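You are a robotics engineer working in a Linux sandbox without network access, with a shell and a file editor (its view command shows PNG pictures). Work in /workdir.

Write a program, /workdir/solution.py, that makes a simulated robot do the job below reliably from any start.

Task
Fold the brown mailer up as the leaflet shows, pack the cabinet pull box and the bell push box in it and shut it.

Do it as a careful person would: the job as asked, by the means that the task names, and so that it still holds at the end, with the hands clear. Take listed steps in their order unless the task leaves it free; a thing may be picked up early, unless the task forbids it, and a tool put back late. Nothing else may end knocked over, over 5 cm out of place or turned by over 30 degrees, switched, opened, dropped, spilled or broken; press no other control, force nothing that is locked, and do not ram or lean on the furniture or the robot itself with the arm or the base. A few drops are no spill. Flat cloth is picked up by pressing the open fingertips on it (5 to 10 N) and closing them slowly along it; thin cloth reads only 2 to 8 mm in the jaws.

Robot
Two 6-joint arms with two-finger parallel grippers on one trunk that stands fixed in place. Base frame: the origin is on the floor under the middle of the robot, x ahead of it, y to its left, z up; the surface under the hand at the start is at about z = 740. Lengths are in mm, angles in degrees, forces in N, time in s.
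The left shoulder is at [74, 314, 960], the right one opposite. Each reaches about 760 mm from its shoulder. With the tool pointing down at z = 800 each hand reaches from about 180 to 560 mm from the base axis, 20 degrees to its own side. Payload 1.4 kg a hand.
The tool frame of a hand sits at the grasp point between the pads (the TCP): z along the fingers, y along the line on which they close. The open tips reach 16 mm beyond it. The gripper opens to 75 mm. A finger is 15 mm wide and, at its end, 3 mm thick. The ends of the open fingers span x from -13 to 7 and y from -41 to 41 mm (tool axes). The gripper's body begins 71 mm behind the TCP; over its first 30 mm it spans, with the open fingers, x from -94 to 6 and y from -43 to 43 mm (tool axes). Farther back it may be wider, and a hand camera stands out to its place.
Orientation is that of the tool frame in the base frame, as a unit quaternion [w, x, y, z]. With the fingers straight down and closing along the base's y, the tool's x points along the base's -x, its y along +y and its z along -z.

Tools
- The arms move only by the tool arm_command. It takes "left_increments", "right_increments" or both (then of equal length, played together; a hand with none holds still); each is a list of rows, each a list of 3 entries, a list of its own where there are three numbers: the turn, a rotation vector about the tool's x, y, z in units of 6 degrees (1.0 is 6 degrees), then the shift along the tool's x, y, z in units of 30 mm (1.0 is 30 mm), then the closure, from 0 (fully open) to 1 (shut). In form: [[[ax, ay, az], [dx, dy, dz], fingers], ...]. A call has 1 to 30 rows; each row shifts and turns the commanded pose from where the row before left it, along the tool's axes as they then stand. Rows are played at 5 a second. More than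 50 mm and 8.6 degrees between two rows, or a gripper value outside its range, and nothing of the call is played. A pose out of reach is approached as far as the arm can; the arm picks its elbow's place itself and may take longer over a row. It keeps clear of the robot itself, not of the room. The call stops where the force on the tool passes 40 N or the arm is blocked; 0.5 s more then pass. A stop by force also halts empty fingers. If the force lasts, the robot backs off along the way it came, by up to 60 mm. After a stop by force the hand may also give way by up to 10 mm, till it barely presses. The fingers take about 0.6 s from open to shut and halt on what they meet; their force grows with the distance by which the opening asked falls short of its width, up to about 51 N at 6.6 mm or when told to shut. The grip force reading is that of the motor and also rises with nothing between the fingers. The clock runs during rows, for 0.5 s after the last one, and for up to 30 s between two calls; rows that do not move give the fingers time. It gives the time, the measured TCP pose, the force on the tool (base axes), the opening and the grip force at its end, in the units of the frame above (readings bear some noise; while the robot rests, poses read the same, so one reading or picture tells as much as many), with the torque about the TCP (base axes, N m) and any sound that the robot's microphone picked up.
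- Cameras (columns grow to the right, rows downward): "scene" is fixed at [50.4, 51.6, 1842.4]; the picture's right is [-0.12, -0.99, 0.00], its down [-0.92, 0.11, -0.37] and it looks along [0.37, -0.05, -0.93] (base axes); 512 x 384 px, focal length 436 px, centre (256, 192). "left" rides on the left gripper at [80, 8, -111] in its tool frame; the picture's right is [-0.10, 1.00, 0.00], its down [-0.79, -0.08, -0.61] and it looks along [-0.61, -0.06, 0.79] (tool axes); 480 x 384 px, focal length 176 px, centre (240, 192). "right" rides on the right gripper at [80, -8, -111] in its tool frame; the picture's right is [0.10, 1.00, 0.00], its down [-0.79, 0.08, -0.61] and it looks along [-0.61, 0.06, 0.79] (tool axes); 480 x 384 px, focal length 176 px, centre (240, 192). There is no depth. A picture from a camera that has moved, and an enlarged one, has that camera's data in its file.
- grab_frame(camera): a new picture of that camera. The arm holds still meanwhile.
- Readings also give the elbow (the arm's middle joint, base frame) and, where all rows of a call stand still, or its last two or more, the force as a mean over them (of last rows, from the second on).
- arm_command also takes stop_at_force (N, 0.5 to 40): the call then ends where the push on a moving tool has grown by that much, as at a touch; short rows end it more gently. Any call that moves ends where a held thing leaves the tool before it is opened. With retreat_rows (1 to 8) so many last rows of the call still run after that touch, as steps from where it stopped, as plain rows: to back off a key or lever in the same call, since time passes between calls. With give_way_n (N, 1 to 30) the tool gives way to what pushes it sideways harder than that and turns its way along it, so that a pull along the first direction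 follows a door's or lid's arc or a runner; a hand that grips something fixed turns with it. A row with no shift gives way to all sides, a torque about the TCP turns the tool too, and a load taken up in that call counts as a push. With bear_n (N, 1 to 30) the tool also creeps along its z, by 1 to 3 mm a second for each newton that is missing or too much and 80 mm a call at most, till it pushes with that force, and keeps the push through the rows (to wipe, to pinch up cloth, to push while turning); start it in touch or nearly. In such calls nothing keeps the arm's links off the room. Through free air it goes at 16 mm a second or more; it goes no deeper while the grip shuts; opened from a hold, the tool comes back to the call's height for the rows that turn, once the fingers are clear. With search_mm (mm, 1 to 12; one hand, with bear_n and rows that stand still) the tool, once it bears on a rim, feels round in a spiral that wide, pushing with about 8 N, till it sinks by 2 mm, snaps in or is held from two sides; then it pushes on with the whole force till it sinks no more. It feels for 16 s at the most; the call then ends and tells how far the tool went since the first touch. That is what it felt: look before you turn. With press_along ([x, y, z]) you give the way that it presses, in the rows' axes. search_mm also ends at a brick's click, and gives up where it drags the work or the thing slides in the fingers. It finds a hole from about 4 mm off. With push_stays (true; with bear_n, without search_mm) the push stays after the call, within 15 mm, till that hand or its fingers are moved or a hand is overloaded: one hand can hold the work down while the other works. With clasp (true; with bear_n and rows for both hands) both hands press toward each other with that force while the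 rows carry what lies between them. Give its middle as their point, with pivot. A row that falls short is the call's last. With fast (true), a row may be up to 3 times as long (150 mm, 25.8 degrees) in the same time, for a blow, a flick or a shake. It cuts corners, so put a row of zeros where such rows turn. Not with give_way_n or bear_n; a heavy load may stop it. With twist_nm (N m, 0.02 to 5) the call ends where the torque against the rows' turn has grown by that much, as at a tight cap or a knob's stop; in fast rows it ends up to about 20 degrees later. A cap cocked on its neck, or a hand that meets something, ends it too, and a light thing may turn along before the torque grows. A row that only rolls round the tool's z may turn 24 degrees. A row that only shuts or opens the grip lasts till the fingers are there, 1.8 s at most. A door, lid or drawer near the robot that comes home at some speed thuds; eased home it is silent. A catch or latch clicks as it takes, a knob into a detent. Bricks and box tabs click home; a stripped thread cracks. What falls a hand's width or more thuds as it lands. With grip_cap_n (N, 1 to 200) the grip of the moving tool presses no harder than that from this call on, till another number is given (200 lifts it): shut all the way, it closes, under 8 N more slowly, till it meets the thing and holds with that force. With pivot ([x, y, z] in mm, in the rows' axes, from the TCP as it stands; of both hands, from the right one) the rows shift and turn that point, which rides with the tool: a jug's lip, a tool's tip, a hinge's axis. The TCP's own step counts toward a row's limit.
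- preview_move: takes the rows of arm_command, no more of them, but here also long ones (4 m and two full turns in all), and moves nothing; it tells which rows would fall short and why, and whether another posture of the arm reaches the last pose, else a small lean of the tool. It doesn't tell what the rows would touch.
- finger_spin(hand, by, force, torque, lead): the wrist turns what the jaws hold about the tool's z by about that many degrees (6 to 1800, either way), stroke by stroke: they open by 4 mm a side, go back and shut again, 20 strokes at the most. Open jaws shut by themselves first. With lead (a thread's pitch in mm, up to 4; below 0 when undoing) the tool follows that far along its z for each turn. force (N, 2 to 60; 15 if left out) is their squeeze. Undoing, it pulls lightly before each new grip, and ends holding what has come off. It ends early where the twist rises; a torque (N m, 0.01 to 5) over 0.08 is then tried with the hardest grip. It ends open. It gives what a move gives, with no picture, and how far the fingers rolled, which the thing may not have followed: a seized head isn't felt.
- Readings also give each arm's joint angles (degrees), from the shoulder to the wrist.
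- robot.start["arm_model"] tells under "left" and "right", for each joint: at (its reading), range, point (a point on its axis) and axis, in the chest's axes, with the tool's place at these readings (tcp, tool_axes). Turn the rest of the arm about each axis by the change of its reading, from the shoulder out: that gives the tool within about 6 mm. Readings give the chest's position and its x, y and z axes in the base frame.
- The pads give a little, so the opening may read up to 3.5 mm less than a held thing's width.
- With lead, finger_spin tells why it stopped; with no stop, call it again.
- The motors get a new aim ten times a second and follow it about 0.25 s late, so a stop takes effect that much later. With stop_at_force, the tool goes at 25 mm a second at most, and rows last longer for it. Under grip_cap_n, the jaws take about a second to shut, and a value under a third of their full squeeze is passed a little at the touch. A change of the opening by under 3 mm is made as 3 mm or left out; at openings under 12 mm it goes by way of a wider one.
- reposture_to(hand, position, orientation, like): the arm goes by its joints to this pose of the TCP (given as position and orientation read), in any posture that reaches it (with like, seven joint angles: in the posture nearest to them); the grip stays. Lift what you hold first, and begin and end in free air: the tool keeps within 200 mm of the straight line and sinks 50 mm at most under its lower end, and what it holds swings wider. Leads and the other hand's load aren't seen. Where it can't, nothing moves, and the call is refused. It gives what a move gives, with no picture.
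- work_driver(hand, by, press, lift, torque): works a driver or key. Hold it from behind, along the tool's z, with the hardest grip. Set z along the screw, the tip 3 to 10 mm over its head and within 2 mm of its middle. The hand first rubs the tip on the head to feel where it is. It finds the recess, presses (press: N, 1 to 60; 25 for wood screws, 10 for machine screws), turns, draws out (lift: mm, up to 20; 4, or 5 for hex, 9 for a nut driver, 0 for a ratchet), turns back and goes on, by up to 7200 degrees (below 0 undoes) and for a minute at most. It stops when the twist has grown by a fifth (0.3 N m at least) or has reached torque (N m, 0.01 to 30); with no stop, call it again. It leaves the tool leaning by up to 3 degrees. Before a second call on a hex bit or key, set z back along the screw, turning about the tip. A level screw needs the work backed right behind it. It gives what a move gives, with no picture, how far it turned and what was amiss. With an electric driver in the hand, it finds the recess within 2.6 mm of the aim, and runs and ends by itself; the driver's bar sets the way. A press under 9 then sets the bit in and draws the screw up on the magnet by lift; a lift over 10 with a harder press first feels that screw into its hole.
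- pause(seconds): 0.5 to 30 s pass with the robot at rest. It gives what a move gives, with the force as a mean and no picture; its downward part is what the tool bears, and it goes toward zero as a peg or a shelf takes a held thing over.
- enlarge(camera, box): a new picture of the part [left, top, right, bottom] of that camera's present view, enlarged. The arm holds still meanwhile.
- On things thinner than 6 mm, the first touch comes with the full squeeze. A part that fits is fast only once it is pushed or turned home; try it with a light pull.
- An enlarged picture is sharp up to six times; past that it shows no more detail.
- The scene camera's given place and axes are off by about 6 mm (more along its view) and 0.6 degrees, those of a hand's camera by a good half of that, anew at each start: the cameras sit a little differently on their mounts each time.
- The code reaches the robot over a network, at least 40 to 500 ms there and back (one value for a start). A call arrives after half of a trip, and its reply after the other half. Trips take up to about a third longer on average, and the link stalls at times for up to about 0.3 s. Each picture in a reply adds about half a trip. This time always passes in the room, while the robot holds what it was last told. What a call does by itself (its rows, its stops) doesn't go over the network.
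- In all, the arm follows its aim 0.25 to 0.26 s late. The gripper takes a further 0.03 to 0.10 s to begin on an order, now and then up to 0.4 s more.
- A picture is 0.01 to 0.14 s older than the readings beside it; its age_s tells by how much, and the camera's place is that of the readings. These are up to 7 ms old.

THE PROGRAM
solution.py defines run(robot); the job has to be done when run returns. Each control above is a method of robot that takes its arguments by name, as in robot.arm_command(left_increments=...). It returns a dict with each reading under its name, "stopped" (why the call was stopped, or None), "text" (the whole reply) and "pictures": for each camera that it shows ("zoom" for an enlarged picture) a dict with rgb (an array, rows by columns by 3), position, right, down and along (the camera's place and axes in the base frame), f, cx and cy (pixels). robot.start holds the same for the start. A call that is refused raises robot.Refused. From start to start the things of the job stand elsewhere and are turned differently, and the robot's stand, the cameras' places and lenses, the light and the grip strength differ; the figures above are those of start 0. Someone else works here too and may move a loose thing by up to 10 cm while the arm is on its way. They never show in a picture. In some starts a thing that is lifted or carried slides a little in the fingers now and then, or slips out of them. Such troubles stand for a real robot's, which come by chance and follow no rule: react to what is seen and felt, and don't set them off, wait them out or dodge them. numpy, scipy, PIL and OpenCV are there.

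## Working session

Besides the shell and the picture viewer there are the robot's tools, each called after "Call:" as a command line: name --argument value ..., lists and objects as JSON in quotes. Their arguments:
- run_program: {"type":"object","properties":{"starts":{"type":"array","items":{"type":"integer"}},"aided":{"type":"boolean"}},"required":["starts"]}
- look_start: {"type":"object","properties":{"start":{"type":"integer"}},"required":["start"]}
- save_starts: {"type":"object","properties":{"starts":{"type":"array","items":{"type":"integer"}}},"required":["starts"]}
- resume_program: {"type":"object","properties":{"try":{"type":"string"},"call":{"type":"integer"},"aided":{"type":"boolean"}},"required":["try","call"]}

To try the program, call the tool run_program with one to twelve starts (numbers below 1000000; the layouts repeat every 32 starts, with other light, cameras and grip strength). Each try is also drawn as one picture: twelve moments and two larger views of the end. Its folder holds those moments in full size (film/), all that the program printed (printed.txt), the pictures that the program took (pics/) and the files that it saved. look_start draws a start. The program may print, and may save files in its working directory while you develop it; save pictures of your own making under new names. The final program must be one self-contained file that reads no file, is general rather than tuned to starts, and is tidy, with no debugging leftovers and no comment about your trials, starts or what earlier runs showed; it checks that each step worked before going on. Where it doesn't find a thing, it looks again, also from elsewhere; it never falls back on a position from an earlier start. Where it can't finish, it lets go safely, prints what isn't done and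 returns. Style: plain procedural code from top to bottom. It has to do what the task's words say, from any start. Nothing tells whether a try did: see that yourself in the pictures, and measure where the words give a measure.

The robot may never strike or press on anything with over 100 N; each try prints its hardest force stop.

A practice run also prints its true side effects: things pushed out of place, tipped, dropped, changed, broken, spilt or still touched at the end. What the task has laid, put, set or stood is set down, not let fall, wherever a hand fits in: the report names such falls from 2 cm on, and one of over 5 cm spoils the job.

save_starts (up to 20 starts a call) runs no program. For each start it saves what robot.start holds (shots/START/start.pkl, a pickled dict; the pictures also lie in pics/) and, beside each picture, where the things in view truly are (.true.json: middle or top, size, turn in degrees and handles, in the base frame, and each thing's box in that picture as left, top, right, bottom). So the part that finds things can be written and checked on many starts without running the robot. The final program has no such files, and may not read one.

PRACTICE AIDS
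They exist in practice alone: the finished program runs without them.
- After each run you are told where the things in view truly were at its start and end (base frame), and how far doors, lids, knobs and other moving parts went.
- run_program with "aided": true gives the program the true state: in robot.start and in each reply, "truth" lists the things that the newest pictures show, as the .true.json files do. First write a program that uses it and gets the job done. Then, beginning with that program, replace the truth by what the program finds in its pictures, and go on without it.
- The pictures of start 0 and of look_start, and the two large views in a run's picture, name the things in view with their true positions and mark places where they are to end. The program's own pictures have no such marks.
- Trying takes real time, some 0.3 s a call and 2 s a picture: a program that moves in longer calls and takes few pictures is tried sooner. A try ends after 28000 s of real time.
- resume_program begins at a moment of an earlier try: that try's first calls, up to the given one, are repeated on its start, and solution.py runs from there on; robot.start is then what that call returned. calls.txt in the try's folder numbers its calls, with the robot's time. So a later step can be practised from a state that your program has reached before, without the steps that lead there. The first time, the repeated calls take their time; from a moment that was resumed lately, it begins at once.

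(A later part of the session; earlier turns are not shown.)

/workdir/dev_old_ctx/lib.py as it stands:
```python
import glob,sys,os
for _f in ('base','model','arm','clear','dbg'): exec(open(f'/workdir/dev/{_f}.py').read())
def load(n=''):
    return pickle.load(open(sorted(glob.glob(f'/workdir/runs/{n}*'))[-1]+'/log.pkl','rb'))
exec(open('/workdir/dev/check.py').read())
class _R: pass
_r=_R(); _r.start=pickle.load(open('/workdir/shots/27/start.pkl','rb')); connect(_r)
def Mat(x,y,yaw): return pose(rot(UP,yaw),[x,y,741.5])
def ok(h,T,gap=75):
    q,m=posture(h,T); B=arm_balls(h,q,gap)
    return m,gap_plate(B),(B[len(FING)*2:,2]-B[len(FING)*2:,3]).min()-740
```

```bash
cd /workdir; cat dev/sight.py
```

```text
# ---------------------------------------------------------------- pictures
table_colour = {}


def camera_pose(view, offset=None, mount=None):
    """True pose of the camera that took a view, by the arm's calibration."""
    hand = view['camera']
    if hand not in HANDS:
        return view['given']
    q = view['joints'] + joint_error(hand, view['joints'], offset)
    return forward(hand, q)[0] @ view['mount'] @ twist(arms[hand]['mount'] if mount is None else mount)


def to_pixels(view, points):
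    q = apply(inv(view['pose']), points)
    return q[..., :2] / np.maximum(q[..., 2:], 1e-3) * view['f'] + view['centre']


def sample(image, uv):
    uv = np.clip(uv, -9, 999).astype(np.float32)
    return cv2.remap(image, uv.reshape(len(uv), -1, 2), None, cv2.INTER_LINEAR).reshape(uv.shape[:-1] + image.shape[2:])


def tints(rgb, grey):
    """Red against blue, green against both and brightness, all measured against the table's grey."""
    r, g, b = np.moveaxis((rgb + 4) / (grey + 4), -1, 0)
    return (r - b) / (r + g + b), (g - (r + b) / 2) / (r + g + b), (r + g + b) / 3


def make_view(camera, pic):
    """A picture with its camera's pose and, for each colour, a map: 1 that colour, -1 another, 0 hidden."""
    view = dict(camera=camera, given=given_pose(pic), f=pic['f'], centre=np.array([pic['cx'], pic['cy']]) - 0.5)
    if camera in HANDS:
        view.update(joints=read_joints(camera), mount=inv(read_pose(camera)) @ view['given'])
    view['pose'] = camera_pose(view)
    rgb = cv2.GaussianBlur(pic['rgb'].astype(np.float32), (0, 0), 0.8)
    rows, columns = rgb.shape[:2]
    eye, coarse = view['pose'][:3, 3], grid(range(2, rows, 4), range(2, columns, 4))
    rays = np.c_[(coarse[:, ::-1] - view['centre']) / view['f'], np.ones(len(coarse))] @ view['pose'][:3, :3].T
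    rays /= np.linalg.norm(rays, axis=1, keepdims=True)
    balls = np.vstack([arm_balls(h, read_joints(h) + arms[h]['offset'], last[h + '_finger_gap']) for h in HANDS]) - [*eye, 0]
    far, radius = np.linalg.norm(balls[:, :3], axis=1), np.maximum(balls[:, 3] + 4, 11)
    hidden = (rays @ balls[:, :3].T > np.sqrt(np.maximum(far ** 2 - radius ** 2, 0)))[:, far > radius + 35].any(1)
    ground = eye + rays * (eye[2] - TABLE) / np.maximum(-rays[:, 2:], 1e-3)
    table = rgb[2::4, 2::4].reshape(-1, 3)[~hidden & (np.abs(ground[:, :2] - [500, 0]) < [270, 620]).all(1)]
    grey = table_colour.get(camera, np.full(3, 120, np.float32))
    for spread in (0.08, 0.05):
        warm, green, light = tints(table, grey)
        plain = (np.abs(warm) < spread) & (np.abs(green) < spread) & (light > 0.35)
        if plain.sum() > 200:
            grey = table_colour[camera] = np.median(table[plain], 0)
    warm, green, light = tints(rgb, grey)
    ramp = lambda value, low, high: np.clip((value - low) / (high - low), 0, 1)
    clear = cv2.resize(np.float32(~hidden).reshape(-1, len(range(2, columns, 4))), (columns, rows))
    red, teal = ramp(-green, 0.04, 0.1) * ramp(warm, 0.08, 0.16), ramp(-warm, 0.06, 0.14)
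    card = ramp(warm, 0.05, 0.13) * (1 - red)
    plain = (1 - np.maximum(card, np.maximum(red, teal))) * ramp(light, 0.3, 0.45)
    paper = ramp(light, 1.12, 1.3)
    filled = lambda share: cv2.morphologyEx(share, cv2.MORPH_CLOSE, np.ones((9, 9)))
    view.update(card=(card - plain) * clear, paper=plain * (2 * paper - 1) * clear,
                red=(filled(red) - (1 - filled(red)) * (card + plain * (1 - paper))) * clear,
                teal=(filled(teal) - (1 - filled(teal)) * (card + plain * (1 - paper))) * clear,
                layers=np.dstack([card, warm * light, np.log(light + 0.08), clear]))
    return view


def take(camera, around=None):
    """A new view; a hand camera's is enlarged to what lies around the given points."""
    if around is None:
        return make_view(camera, picture(camera))
    eye = dict(pose=tool_pose(camera) @ arms[camera]['camera'], f=robot.start['pictures'][camera]['f'], centre=[240, 192])
    uv = np.clip(to_pixels(eye, around), 0, [480, 384])
    half = np.array([5, 4]) * int(np.clip((np.ptp(uv, axis=0) / [10, 8]).max() + 5, 16, 48))
    middle = np.clip((uv.min(0) + uv.max(0)) // 2, half, [480, 384] - half)
    return make_view(camera, picture(camera, [int(v) for v in (*middle - half, *middle + half)]))


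# ---------------------------------------------------------------- finding things
def best_pose(views, colour, points, T, reach, turn, step, signs=1, doubt=1.0):
    """The pose near T at which most of a thing's points show its colour, and that share (-1 to 1)."""
    spin = np.degrees(step / np.hypot(*points[:, :2].T).max()) * 1.4
    while True:
        span = lambda limit, by: np.arange(-int(limit / by), int(limit / by) + 1) * by
        shifts, turns = grid(span(reach, step), span(reach, step), [0]), span(turn, spin)
        score = np.zeros((len(turns), len(shifts)))
        for view in views:
            blur = 0.5 * step * view['f'] / np.linalg.norm(view['pose'][:3, 3] - T[:3, 3])
            image = cv2.GaussianBlur(np.maximum(view[colour], -doubt), (0, 0), max(blur, 1))
            for k, yaw in enumerate(turns):
                spots = np.float32(apply(nudged(T, 0, 0, yaw), points) + shifts[:, None])
                score[k] += (sample(image, to_pixels(view, spots)) * signs).mean(1)
        k, j = np.unravel_index(score.argmax(), score.shape)
        T = nudged(T, *shifts[j, :2], turns[k])
        if step < 1.5:
            return T, score.max() / len(views)
        reach, turn, step, spin = 1.5 * step, 1.5 * spin, step / 2.5, spin / 2.5


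def visible_edges(view, poses):
    """The edge points of the mailer that a view should show, with their pixels and outward normals there."""
    eye = view['pose'][:3, 3]
    P = placed(poses, RIM_PANEL, RIM_AT)
    out = placed(poses, RIM_PANEL, RIM_AT + RIM_OUT) - P
    normal = poses[RIM_PANEL, :3, 2]
    inner = first_hit(poses, eye, P - 2.5 * out)[0]
    beyond, far = first_hit(poses, eye, P + 3.5 * out)
    flush = (np.abs((normal * poses[beyond, :3, 2]).sum(1)) > 0.85) & (np.abs(far - 1) < 0.02)
    side = np.sign(((eye - P) * normal).sum(1) * ((P - eye) * out).sum(1))
    P = P + (side * CARD / 2 * (beyond < 0))[:, None] * normal
    uv = to_pixels(view, P)
    keep = (inner == RIM_PANEL) & ~flush & (np.abs(uv - [240, 192]) < [236, 188]).all(1)
    P, uv, out = P[keep], uv[keep], out[keep]
    along = to_pixels(view, P + np.cross(normal[keep], out)) - uv
    scale = view['f'] / apply(inv(view['pose']), P)[:, 2]
    length = np.linalg.norm(along, axis=1) + 1e-9
    across = along[:, ::-1] * [1, -1] / length[:, None]
    across *= np.sign(((to_pixels(view, P + out) - uv) * across).sum(1))[:, None]
    return dict(P=P, uv=uv, across=across, scale=scale, panel=RIM_PANEL[keep], outer=beyond[keep] < 0,
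                weight=np.minimum(length / scale, 1))


def match_edges(view, poses, reach):
    """Adds how far out (mm) the picture's edge lies from each expected one, and how plain it is (0 to 1)."""
    edges = visible_edges(view, poses)
    if not len(edges['P']):
        return dict(edges, off=np.zeros(0), strength=np.zeros(0))
    pace = np.maximum(0.75, reach * edges['scale'] / 20)[:, None]
    count = int(np.ceil((reach * edges['scale'] / pace[:, 0]).max())) + 3
    steps = np.arange(-count, count + 1) * pace
    card, warmth, light, clear = np.moveaxis(sample(view['layers'], edges['uv'][:, None] + steps[..., None] * edges['across'][:, None]), -1, 0)
    drop = lambda a, by: a[:, 3 - by:a.shape[1] - 3 - by] - a[:, 3 + by:a.shape[1] - 3 + by]
    outer = edges['outer'][:, None]
    strength = np.clip(np.where(outer, 1.3 * drop(card, 3), np.abs(drop(light, 2)) / 0.25), 0, 1) * (clear[:, 3:-3] > 0.9)
    slope = np.where(outer, np.maximum(drop(warmth, 1), 0), np.abs(drop(light, 1))) ** 2 + 1e-9
    off = steps[:, 3:-3] / edges['scale'][:, None]
    best = (strength * np.exp(-(off / reach) ** 2)).argmax(1)
    near = slope * (np.abs(np.arange(off.shape[1]) - best[:, None]) <= 3)
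    edges['weight'] = edges['weight'] * (clear[:, count] > 0.9)
    return dict(edges, off=(near * off).sum(1) / near.sum(1), strength=strength[np.arange(len(best)), best])


def agreement(views, M, angles, reach=4.0):
    """For each panel, its expected edges that the views bear out less those that they don't, and all of them."""
    poses, total = panel_poses(M, angles), np.zeros((2, len(PANELS)))
    for view in views:
        e = match_edges(view, poses, reach)
        weight = e['weight'] * np.where(e['outer'], 1, 0.6)
        met = 1.4 * e['strength'] * np.exp(-(e['off'] / reach) ** 2) - 0.4
        total += [np.bincount(e['panel'], w, len(PANELS)) for w in (weight * met, weight)]
    return total


def fit_edges(views, M, angles, spread, reaches):
    """Pulls the mailer's pose (3), its folds and each view's camera (6) onto the edges, each as loosely as its spread."""
    views, x = [dict(view, told=view['pose']) for view in views], np.zeros(len(spread))
    first = 3 + len(HINGES)
    for reach in (*reaches, None):
        now, bent = nudged(M, *x[:3]), {name: angles.get(name, 0.0) + d for name, d in zip(HINGES, x[3:])}
        for k, view in enumerate(views):
            view['pose'] = view['told'] @ twist(x[first + 6 * k:first + 6 * k + 6])
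        if reach is None:
            return now, bent, views, information
        poses, slopes, offs, weights = panel_poses(now, bent), [], [], []
        for k, view in enumerate(views):
            e = match_edges(view, poses, reach)
            q = apply(inv(view['pose']), e['P'])
            n = np.c_[e['across'], -(e['across'] * q[:, :2]).sum(1) / q[:, 2]]
            N = n @ view['pose'][:3, :3].T
            lever = lambda point, axis: np.radians((np.cross(axis, e['P'] - point) * N).sum(1))
            J = np.zeros((len(q), len(x)))
            J[:, :3] = np.c_[N[:, :2], lever(now[:3, 3], UP)]
            for j, (name, F) in enumerate(zip(HINGES, poses[1:])):
                J[:, 3 + j] = lever(apply(F, PANELS[name][1]), F[:3, :3] @ PANELS[name][2]) * CARRIES[e['panel'], j]
            J[:, first + 6 * k:first + 6 * k + 6] = -np.c_[n, np.radians(np.cross(q, n))]
            slopes.append(J), offs.append(e['off'])
            weights.append(e['weight'] * e['strength'] ** 2 * np.where(e['outer'], 1, 0.3))
        J, off, weight = np.vstack(slopes), np.concatenate(offs), np.concatenate(weights)
        step = np.zeros(len(x))
        for width in (1, 0.5, 0.3, 0.2, 0.2):
            w = weight / (1 + ((off - J @ step) / max(0.8, width * reach)) ** 2) / 2
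            information = J.T @ (J * w[:, None]) + np.diag(spread ** -2.0)
            step = np.linalg.solve(information, J.T @ (w * off) - x / spread ** 2)
        x = x + step


FOLD_RANGE = {'front': (-4, 150), 'back': (-4, 150), 'lid': (-12, 100), 'flap': (-4, 120), 'ear': (-60, 176),
              'wing': (-12, 176), 'outer': (-4, 100), 'top': (-4, 120), 'inner': (-4, 120)}


def refine(views, M, angles, reaches):
    play = [0.4 if name in fast else 8 if name in loose and abs(angles[name]) > 3 else 1.5 for name in HINGES]
    spread = np.r_[20, 20, 10, play, [1, 1, 1, 0.2, 0.2, 0.2] * len(views)]
    return fit_edges(views, M, angles, spread, reaches)[:3]


def fit_mailer(views, M, angles):
    """The pose and folds that suit the views best, with the edges they explain; folds that don't suit are sought anew."""
    M, angles, fitted = refine(views, M, angles, (12, 8, 5, 4))
    for _ in range(3):
        changed, (met, expected) = False, agreement(fitted, M, angles)
        for k, name in enumerate(HINGES, 1):
            if name in loose and met[k] < 0.6 * expected[k] + 2:
                tried = np.arange(*FOLD_RANGE[name.split()[-1]], 3.0 if name in ('back', 'lid') else 5.0)
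                scores = [agreement(fitted, M, {**angles, name: a}, 5)[0].sum() for a in (*tried, angles[name])]
                if max(scores) > scores[-1] + 4:
                    angles[name], changed = tried[np.argmax(scores)], True
                    met, expected = agreement(fitted, M, angles)
        if not changed:
            break
        M, angles, fitted = refine(views, M, angles, (8, 5, 4, 3))
    met, expected = agreement(fitted, M, angles).sum(1)
    return met, met / max(expected, 60), M, angles


def around(M, margin=45):
    """Points that frame the mailer with room to spare."""
    points = np.vstack([surface(folds, 40), surface({name: a / 2 for name, a in folds.items() if a < 80} | {
        name: a for name, a in folds.items() if a >= 80}, 40)])
    return (apply(M, points)[:, None] + margin * np.vstack([np.eye(3), -np.eye(3)[:2]])).reshape(-1, 3)


def look_pose(hand, heading=145, height=245):
    x, y = np.clip(apply(world['M'], surface(folds).mean(0))[:2], [380, -80], [520, 200])
    return at(hand, slant(heading, 63, 0), [*-160 * rot(UP, heading)[:2, 0], height], frame=table_pose(x, y, -90))


def look(hands=HANDS):
    """Finds the mailer's pose and folds anew from two views by the cameras of the free hands."""
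    for heading, margin in ((145, 45), (160, 160), (125, 400)):
        views = []
        for turn in (0, 35)[:3 - len(hands)]:
            swing({hand: look_pose(hand, heading + turn) for hand in hands}, grip=0, rest=2)
            views += [take(hand, around(world['M'], margin)) for hand in hands]
        best = fit_mailer(views, world['M'], folds)
        if best[1] < 0.8:
            wide = margin > 200
            M = best_pose(views, 'card', surface(folds), world['M'], 300 if wide else 130, 180 if wide else 40, 24 if wide else 14)[0]
            if best[1] < 0.62 or apart(M, best[2])[0] > 12:
                best = max(best, fit_mailer(views, M, folds), key=lambda fit: fit[0])
        compare(best, views)
        if best[1] > 0.5:
            world['M'] = best[2]
            folds.update({name: angle for name, angle in best[3].items() if name not in fast})
            override()
            return views
    raise Unfinished("the mailer can't be made out")


def glance(hand):
    """Makes sure, from where the hand is, that the mailer has not been moved."""
    views = [take(hand)]
    M, angles, fitted = refine(views, world['M'], folds, (8, 5, 4))
    met, expected = agreement(fitted, M, angles).sum(1)
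    dbg(met < 0.5 * expected or apart(M, world['M'])[0] > 4, 'glance', hand, round(met), round(expected), np.round(apart(M, world['M']), 1))
    if expected > 25 and (met < 0.25 * expected or apart(M, world['M'])[0] > 12):
        raise Hitch('the mailer has been moved')


CALIBRATION = ((145, 63, 0, (130, -80, 245)), (90, 40, -90, (0, -90, 220)), (90, 60, 0, (-90, 0, 110)),
               (210, 40, 0, (0, 0, 110)), (180, 20, 45, (130, -90, 220)), (120, 40, 90, (130, -30, 110)),
               (120, 80, 90, (0, 0, 220)))


def calibrate(count):
    """Finds the arms' joint offsets and their cameras' mounts from so many views of the flat blank; true if they agree."""
    views = []
    for hand in HANDS:
        for *turn, point in CALIBRATION[:count]:
            reach_for(hand, at(hand, slant(*turn), point, frame=table_pose(420, 10, -90)), 0)
            views.append(take(hand))
    before = {hand: {part: arms[hand][part] for part in ('offset', 'mount')} for hand in HANDS}, world['M']
    if solve_calibration(views) > count / 2:
        gauge()
        return True
    for hand in HANDS:
        arms[hand].update(before[0][hand])
    world['M'] = before[1]
    return False


def solve_calibration(views):
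    """Fits both arms and the blank's place to the views; gives how many of them agree, for the hand with fewer."""
    spread = np.r_[[1e-3] * (3 + len(HINGES)), 30, 30, 30, 6, 6, 6]
    for reaches in ((50, 35, 22, 14, 9, 6, 4, 3), (14, 9, 6, 4, 3), (6, 4, 3)):
        M, sightings = world['M'], []
        for view in views:
            view['pose'] = camera_pose(view)
            _, _, fitted, information = fit_edges([view], M, {}, spread, reaches)
            met, expected = agreement(fitted, M, {}).sum(1)
            if met > max(35, 0.6 * expected):
                doubt = 4 * np.linalg.inv(information[-6:, -6:]) + np.diag([0.7] * 3 + [0.15] * 3) ** 2
                sightings.append((view, inv(fitted[0]['pose']) @ M, np.linalg.inv(np.linalg.cholesky(doubt))))

        def misses(x):
            found = [x / np.r_[([2] * 6 + [3] * 3 + [0.3] * 3) * 2, 40, 40, 10]]
            for view, blank, weight in sightings:
                own_part = x[12 * HANDS.index(view['camera']):]
                D = blank @ inv(nudged(M, *x[24:])) @ camera_pose(view, own_part[:6], own_part[6:12])
                found.append(weight @ np.r_[D[:3, 3], rotvec(D[:3, :3])])
            return np.concatenate(found)
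        x = np.r_[[*(v for hand in HANDS for v in (*arms[hand]['offset'], *arms[hand]['mount']))], 0, 0, 0]
        result = least_squares(misses, x, loss='soft_l1', f_scale=2.0, max_nfev=25)
        for hand, part in zip(HANDS, (result.x[:12], result.x[12:24])):
            arms[hand].update(offset=part[:6], mount=part[6:])
        world['M'] = nudged(M, *result.x[24:])
    worst = np.sqrt((result.fun[27:].reshape(-1, 6) ** 2).mean(1))
    counts = [sum(view['camera'] == hand and bool(miss < 3) for (view, _, _), miss in zip(sightings, worst)) for hand in HANDS]
    dbg(True, 'calibration', counts, worst.round(1), [arms[h]['offset'] for h in HANDS])
    return min(counts)


def survey():
    """Wide views of the table from the scene camera and from both hands."""
    swing({hand: rest_pose(hand) for hand in HANDS}, grip=0, rest=2)
    views = [take(camera) for camera in ('scene', *HANDS)]
    swing({hand: at(hand, slant(85, 68, 0), [270, -40, 250], frame=table_pose(420, 0, -90)) for hand in HANDS}, rest=2)
    return views + [take(hand) for hand in HANDS]


ITEMS = {'cabinet pull box': ('teal', np.array([70, 22.5, 10.5])), 'bell push box': ('red', np.array([45, 25, 10.0]))}


def fit_item(views, name, T, reach):
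    """True if the views show the box within reach of T; its place is then noted."""
    colour, half = ITEMS[name]
    points = grid(np.linspace(-1, 1, 15), np.linspace(-1, 1, 7), [-0.6, 1]) * half
    T = best_pose(views, colour, points, T, reach, 90, min(20, reach / 8), doubt=0.0)[0]
    T, score = best_pose(views, colour, points, T, 12, 10, 3)
    dbg(score < 0.6, 'item', name, T[:3, 3].round(), round(score, 2), len(views))
    if score * len(views) > 0.45:
        things[name] = (T, half)
    return score * len(views) > 0.45


def find_item(name, views=None):
    for views in (views, None, None):
        if fit_item(views or survey() + look(), name, table_pose(480, 0, 0, TABLE + 10), 620):
            return
    raise Unfinished(f"the {name} can't be found")


def find_leaflet(views):
    """Notes the leaflet's stand, found by its pale foot and face against the table before it."""
    face = [(x, -90 + 0.57 * z, z) for x, z in grid(range(-200, 201, 25), (5, 20, 120, 250))]
    foot = [(x, y, 0) for x, y in grid((-200, -180), range(-85, 86, 17))]
    before = [(x, y, 0) for x, y in grid(range(-200, 201, 25), (-105, -120))] + [(-225, y, 0) for y in range(-120, 61, 12)]
    signs = np.r_[np.ones(len(face + foot)), -2 * np.ones(len(before))]
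    T, score = best_pose(views, 'paper', np.array(face + foot + before), table_pose(700, -330, -90, TABLE), 180, 35, 15, signs)
    dbg(True, 'leaflet', T[:2, 3].round(), round(yaw_of(T)), round(score, 2))
    things.update(foot=(T, np.array([210, 97, 3])), face=(T @ twist([0, -20, 133, -29.5, 0, 0]), np.array([210, 4, 153])))


def take_stock():
    """Calibrates the arms on the blank and finds all the things on the table."""
    for _ in range(3):
        views = survey()
        world['M'], score = best_pose(views, 'card', surface({}), table_pose(430, 60, 0), 320, 180, 24)
        find_leaflet(views[:1])
        if score > 0.15 and calibrate(4):
            break
    else:
        raise Unfinished("the flat mailer can't be made out")
    views = survey()[1:]
    find_leaflet(views)
    views += look()
    for name in ITEMS:
        find_item(name, views)
```

```bash
cd /workdir; cat dev/dbg.py dev/e25.py dev/lib.py t.py
```

```text
# ---------------------------------------------------------------- development aids
import pickle, time
np.set_printoptions(precision=1, suppress=True, linewidth=200)
LOG = []
USE_TRUTH = False
QUIET = True
TRACE = open('trace.txt', 'w') if 'NO_TRACE' not in globals() else None
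KEY = {'wall top': 'top', 'outer wall': 'outer', 'inner wall': 'inner', 'lid wing': 'wing', 'front wall': 'front', 'back wall': 'back', 'tuck flap': 'flap'}
def say(*a):
    print(*a, file=TRACE, flush=True)
def dbg(cond, *a):
    if cond: say('  ', *a)
def short(n):
    n = n.replace('brown mailer ', '')
    for a, b in KEY.items(): n = n.replace(a, b)
    return n
def true_angles(tr=None):
    return {short(t['name']): t['now'] for t in (tr or last.get('truth') or []) if 'now' in t}
def true_mailer(tr=None):
    m = [t for t in (tr or last.get('truth') or []) if t['name'] == 'brown mailer']
    return '%d,%d,%d,%d,%d' % (*m[0]['centre'], m[0]['yaw'], m[0]['tilt']) if m else ''
ab = lambda k: ''.join(w[0] for w in k.split()).upper() if ' ' in k else k
def astr(A, skip=True):
    return ' '.join(f'{ab(k)}={v:.{int(k in ("front", "back") and v > 80)}f}' for k, v in sorted(A.items()) if abs(v) > 2.5 and not (k in fast and abs(v - 90) < 7) and not (skip and abs(v - 90) < 3.5 and k not in ('front', 'back', 'lid')))
def tstr():
    return str(true_mailer()) + ' ' + astr(true_angles(), False)
SEEN = {}
def picture(camera, box=None):
    r = robot.enlarge(camera=camera, box=box) if box is not None else robot.grab_frame(camera=camera)
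    p = r['pictures']['zoom' if box is not None else camera]
    if 'truth' in r:
        last['truth'] = r['truth']
        if SEEN.get('t') != last['t']: SEEN.clear()
        SEEN.update({t['name']: t for t in r['truth']}, t=last['t'])
    LOG.append(dict(cam=camera, box=box, pic=dict(p, rgb=None), png=cv2.imencode('.jpg', p['rgb'][..., ::-1], [1, 97, cv2.IMWRITE_JPEG_SAMPLING_FACTOR, 0x111111])[1], n=robot.n, folds=dict(folds), loose=set(loose), fast=set(fast), world=dict(world), things=dict(things),
                    state={k: v for k, v in last.items() if k not in ('pictures', 'text', 'arm_model')}, cal={h: (a['offset'], a['mount']) for h, a in arms.items()}))
    return p
def seen():
    return [t for k, t in SEEN.items() if k != 't']
def compare(best, views):
    _, share, M, A = best
    out = f'look #{len(LOG) - len(views)} {share:.2f} {M[0, 3]:.0f},{M[1, 3]:.0f},{yaw_of(M):.0f} {astr(A, False)}'
    if 'brown mailer' in SEEN:
        if world.get('gauge') is None: world['gauge'] = M @ inv(true_M(seen()))
        T = world['gauge'] @ true_M(seen()); TA = true_angles(seen()); d = apart(T, M)
        bad = [f'{ab(k)}:{v:.0f}' for k, v in TA.items() if abs(v - A[k]) > (4 if k.split()[-1] not in ('top', 'inner') else 12)]
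        if d[0] > 4 or d[1] > 1.5 or bad: out += f'  ## TRUE {true_mailer(seen())} d={d[0]:.0f} ' + ' '.join(bad)
    say(out)
def gauge():
    world['gauge'] = None
def override():
    if USE_TRUTH and 'brown mailer' in SEEN:
        if apart(world['gauge'] @ true_M(seen()), world['M'])[0] > 8: world['M'] = world['gauge'] @ true_M(seen())
        folds.update({k: v for k, v in true_angles(seen()).items() if abs(v - folds[k]) > 6})
def save():
    pickle.dump(dict(log=LOG, start=START), open('log.pkl', 'wb'))
def show(h, tag='', tip=(1.5, 0, 15)):
    T = tool_pose(h); A = aim(h); Mi = inv(world['M'])
    want = apply(Mi @ A, tip); tip = apply(Mi @ T, tip); f = lambda v: ','.join(f'{x:.0f}' for x in v)
    say(f"    . {tag} {h[0]} tip={f(tip)} err={f(tip - want)} F={f(last[h + '_ft_force'])} g={last[h + '_finger_gap']:.0f} {true_mailer()} {astr(true_angles())}")
FLATC = {'front': (0, -94.7), 'back': (0, 95.2), 'lid': (0, 188.2), 'flap': (0, 278)}
for _s, _k in (('left', -1), ('right', 1)):
    FLATC.update({_s + ' ' + n: (_k * x, y) for n, x, y in (('front ear', 122.5, -93.7), ('back ear', 122.5, 93.7), ('outer', 132, 0), ('top', 168.9, 0), ('inner', 205.1, 0), ('wing', 112, 189))})
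def true_M(tr):
    F = panel_frames({**folds, **true_angles(tr)}); known = true_angles(tr)
    m = [t for t in tr if t['name'] == 'brown mailer'][0]
    A = [[0, 0, 0]]; B = [m['centre']]
    for t in tr:
        n = short(t['name'])
        if n in FLATC and PANELS[n][0] in ('floor', *known):
            A.append(apply(F[n], [*FLATC[n], 0])); B.append(t['centre'])
    A = np.array(A, float); B = np.array(B, float)
    f = lambda x: np.r_[(apply(table_pose(*x), A) - B)[:, :2].ravel(), (x[2] - m['yaw']) * 1.0]
    return table_pose(*least_squares(f, [*m['centre'][:2], m['yaw']], loss='soft_l1').x)
def remarks(reply):
    for line in reply['text'].split('\n'):
        if not line.startswith(('t:', 'left_', 'right_', 'chest', 'head pan', 'truth', 'stops so far')) and 'joints allow' not in line and line.strip():
            say('  >>', line[:200])
def where():
    for t in seen():
        if t['name'] in ITEMS:
            t = dict(t, centre=apply(world['gauge'] if world.get('gauge') is not None else np.eye(4), t['centre']).round()); P = things.get(t['name'], [np.eye(4)])[0]
            say('   ', t['name'][:4], 'true', t['centre'], t['yaw'], t.get('tilt'), 'in box', apply(inv(world['M']), t['centre']).round(), 'err', (P[:3, 3] - t['centre']).round(), round((yaw_of(P) - t['yaw'] + 90) % 180 - 90))

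RESUME = None
class Counter:
    """Counts the calls, so that a checkpoint knows its call number."""
    def __init__(s, r, n=0): s.r = r; s.n = n; s.start = r.start; s.Refused = getattr(r, 'Refused', Exception); s.dry = hasattr(r, 'T') and isinstance(r.T, dict)
    def __getattr__(s, k):
        def f(*a, **kw):
            s.n += 1
            return getattr(s.r, k)(*a, **kw)
        return f
STOP = ()
def mark(name):
    if name.startswith(STOP): raise Unfinished('stop at ' + name)
    pickle.dump(dict(n=robot.n, arms=arms, last={k: v for k, v in last.items() if k != 'pictures'}, world=world, folds=folds, loose=loose, fast=fast, things=things, colour=table_colour, start=START, name=name), open(f'mark_{robot.n}.pkl', 'wb'))
    say(f'[{name} @{robot.n} t={last["t"]:.0f} cpu={time.process_time():.0f}]')
def begin(r):
    global robot, START
    if RESUME is None:
        START = dict(r.start, pictures={k: dict(p, rgb=None) for k, p in r.start['pictures'].items()})
        connect(Counter(r)); return None
    import base64
    S = min((pickle.loads(base64.b64decode(x)) for x in RESUME), key=lambda S: abs(S['last']['t'] - r.start['t']) + sum(np.abs(np.array(S['last'][h + '_position']) - r.start[h + '_position']).sum() for h in HANDS)); robot = Counter(r, S['n']); START = robot.start = S['start']
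    arms.update(S['arms']); last.update(S['last']); world.update(S['world']); folds.update(S['folds']); things.update(S['things']); table_colour.update(S['colour'])
    loose.update(S.get('loose', ['left wing', 'front', 'back', 'lid'] + [h for h in HINGES if 'ear' in h])); fast.update(S.get('fast', []))
    if 'loose' not in S:
        for h in HANDS:
            if world.get(h + ' seated'): hold_fast(f'{h} {part}' for part in ('outer', 'top', 'inner', 'front ear', 'back ear'))
    if robot.dry: r.resume(S)
    return S
def run(r):
    begin(r)
    try:
        do_job(); say('DONE'); print('DONE')
    except Unfinished as why:
        say('UNFINISHED', why); print('UNFINISHED', why)
    finally:
        save()
USE_TRUTH = False
import glob,sys,os
NO_TRACE=1
for _f in ('base','model','arm','clear','sight','dbg'): exec(open(f'/workdir/dev/{_f}.py').read())
def load(n=''):
    return pickle.load(open(sorted(glob.glob(f'/workdir/runs/{n}*'))[-1]+'/log.pkl','rb'))
exec(open('/workdir/dev/check.py').read())
class _R: pass
_r=_R(); _r.start=pickle.load(open('/workdir/shots/27/start.pkl','rb')); connect(_r)
def Mat(x,y,yaw): return pose(rot(UP,yaw),[x,y,741.5])
def ok(h,T,gap=75):
    q,m=posture(h,T); B=arm_balls(h,q,gap)
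    return m,gap_plate(B),(B[len(FING)*2:,2]-B[len(FING)*2:,3]).min()-740

def replay(e):
    last.update(e['state']); return make_view(e['cam'],e['pic'])
def overlay(view,pic,M,ang,scale=1):
    im=cv2.resize(pic['rgb'][...,::-1].copy(),None,fx=scale,fy=scale); e=match_edges(view,panel_poses(M,ang),4)
    for uv,o,s,w in zip(e['uv'],e['outer'],e['strength']*np.exp(-(e['off']/4)**2),e['weight']):
        if w>0: cv2.circle(im,tuple(np.round((uv+.5)*scale-.5).astype(int).tolist()),1,((0,255,0) if o else (255,255,0)) if s>.4 else (0,0,255),-1)
    return im
def sheet(ims,c):
    h,w=max(i.shape[0] for i in ims),max(i.shape[1] for i in ims); ims=[np.pad(i,((0,h-i.shape[0]),(0,w-i.shape[1]),(0,0))) for i in ims]
    while len(ims)%c: ims.append(ims[0]*0)
    cv2.imwrite('/workdir/pics/s.png',np.vstack([np.hstack(ims[i:i+c]) for i in range(0,len(ims),c)]))
def shot(s):
    import json
    st=pickle.load(open(f'/workdir/shots/{s}/start.pkl','rb')); T={}
    for f in glob.glob(f'/workdir/shots/{s}/pics/*.true.json'):
        for t in json.load(open(f))['things']: T[t['name']]=t
    return st,T
import sys,pickle,runpy,numpy as np,os
os.makedirs('/tmp/t',exist_ok=True); os.chdir('/tmp/t')
G=runpy.run_path('/workdir/solution.py',init_globals={'NO_TRACE':1}); g=G['run'].__globals__
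exec(open('/workdir/dev/check.py').read(),g); globals().update({k:v for k,v in g.items() if not k.startswith('__')})
class R: start=pickle.load(open('/workdir/shots/27/start.pkl','rb'))
connect(R)
def dense():
    P=[]
    for z in np.arange(15,-66,-2.):
        wide=np.interp(-z,[-15,35,52],[-4,-50,-94]); th=np.interp(-z,[-15,12,55],[2.5,6.5,22])
        P+=[(x,y,z) for x in np.linspace(wide,7,2+int((7-wide)/3)) for y in (0,th)]
    return np.array(P)
D=dense()
def fingers(T,gap=0): return apply(T,np.vstack([(D+[0,gap/2,0])*[1,s,1] for s in (1,-1)]))
```

```bash
cd /workdir; grep -n -i "blocked" runs/05[3-7]*/trace.txt | cut -c1-260; ls runs | tail -20
```

```text
runs/053_start27/trace.txt:37:  >> stopped in row 3 (left hand): the arm was blocked (hand on something outside); the commanded pose is now the measured one
runs/053_start27/trace.txt:38:   HITCH stopped in row 3 (left hand): the arm was blocked (hand on something outside); the commanded pose is now the measured one
runs/055_start12/trace.txt:3:  >> stopped in row 14 (left hand): the arm was blocked; the commanded pose is now the measured one
runs/055_start12/trace.txt:4:   HITCH stopped in row 14 (left hand): the arm was blocked; the commanded pose is now the measured one
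runs/056_start19/trace.txt:605:  >> stopped in row 14 (left hand): the arm was blocked; the commanded pose is now the measured one
runs/056_start19/trace.txt:606:   HITCH stopped in row 14 (left hand): the arm was blocked; the commanded pose is now the measured one
runs/056_start19/trace.txt:743:  >> stopped in row 8 (left hand): the arm was blocked; the commanded pose is now the measured one
runs/056_start19/trace.txt:744:   HITCH stopped in row 8 (left hand): the arm was blocked; the commanded pose is now the measured one
runs/057_start40/trace.txt:63:  >> stopped in row 7 (right hand): the arm was blocked (hand on something outside); the commanded pose is now the measured one
runs/057_start40/trace.txt:64:   HITCH stopped in row 7 (right hand): the arm was blocked (hand on something outside); the commanded pose is now the measured one
runs/057_start40/trace.txt:247:  >> stopped in row 4 (right hand): the arm was blocked; the commanded pose is now the measured one
runs/057_start40/trace.txt:248:   HITCH stopped in row 4 (right hand): the arm was blocked; the commanded pose is now the measured one
runs/057_start56/trace.txt:80:  >> stopped in row 4 (right hand): the arm was blocked (hand on something outside); the commanded pose is now the measured one
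runs/057_start56/trace.txt:81:   HITCH stopped in row 4 (right hand): the arm was blocked (hand on something outside); the commanded pose is now the measured one
051_start27
052_start27
053_start12
053_start27
053_start5
053_start8
054_start27
055_start12
056_start1
056_start19
056_start2
056_start30
057_start37
057_start40
057_start44
057_start49
057_start51
057_start56
057_start62
057_start63
```

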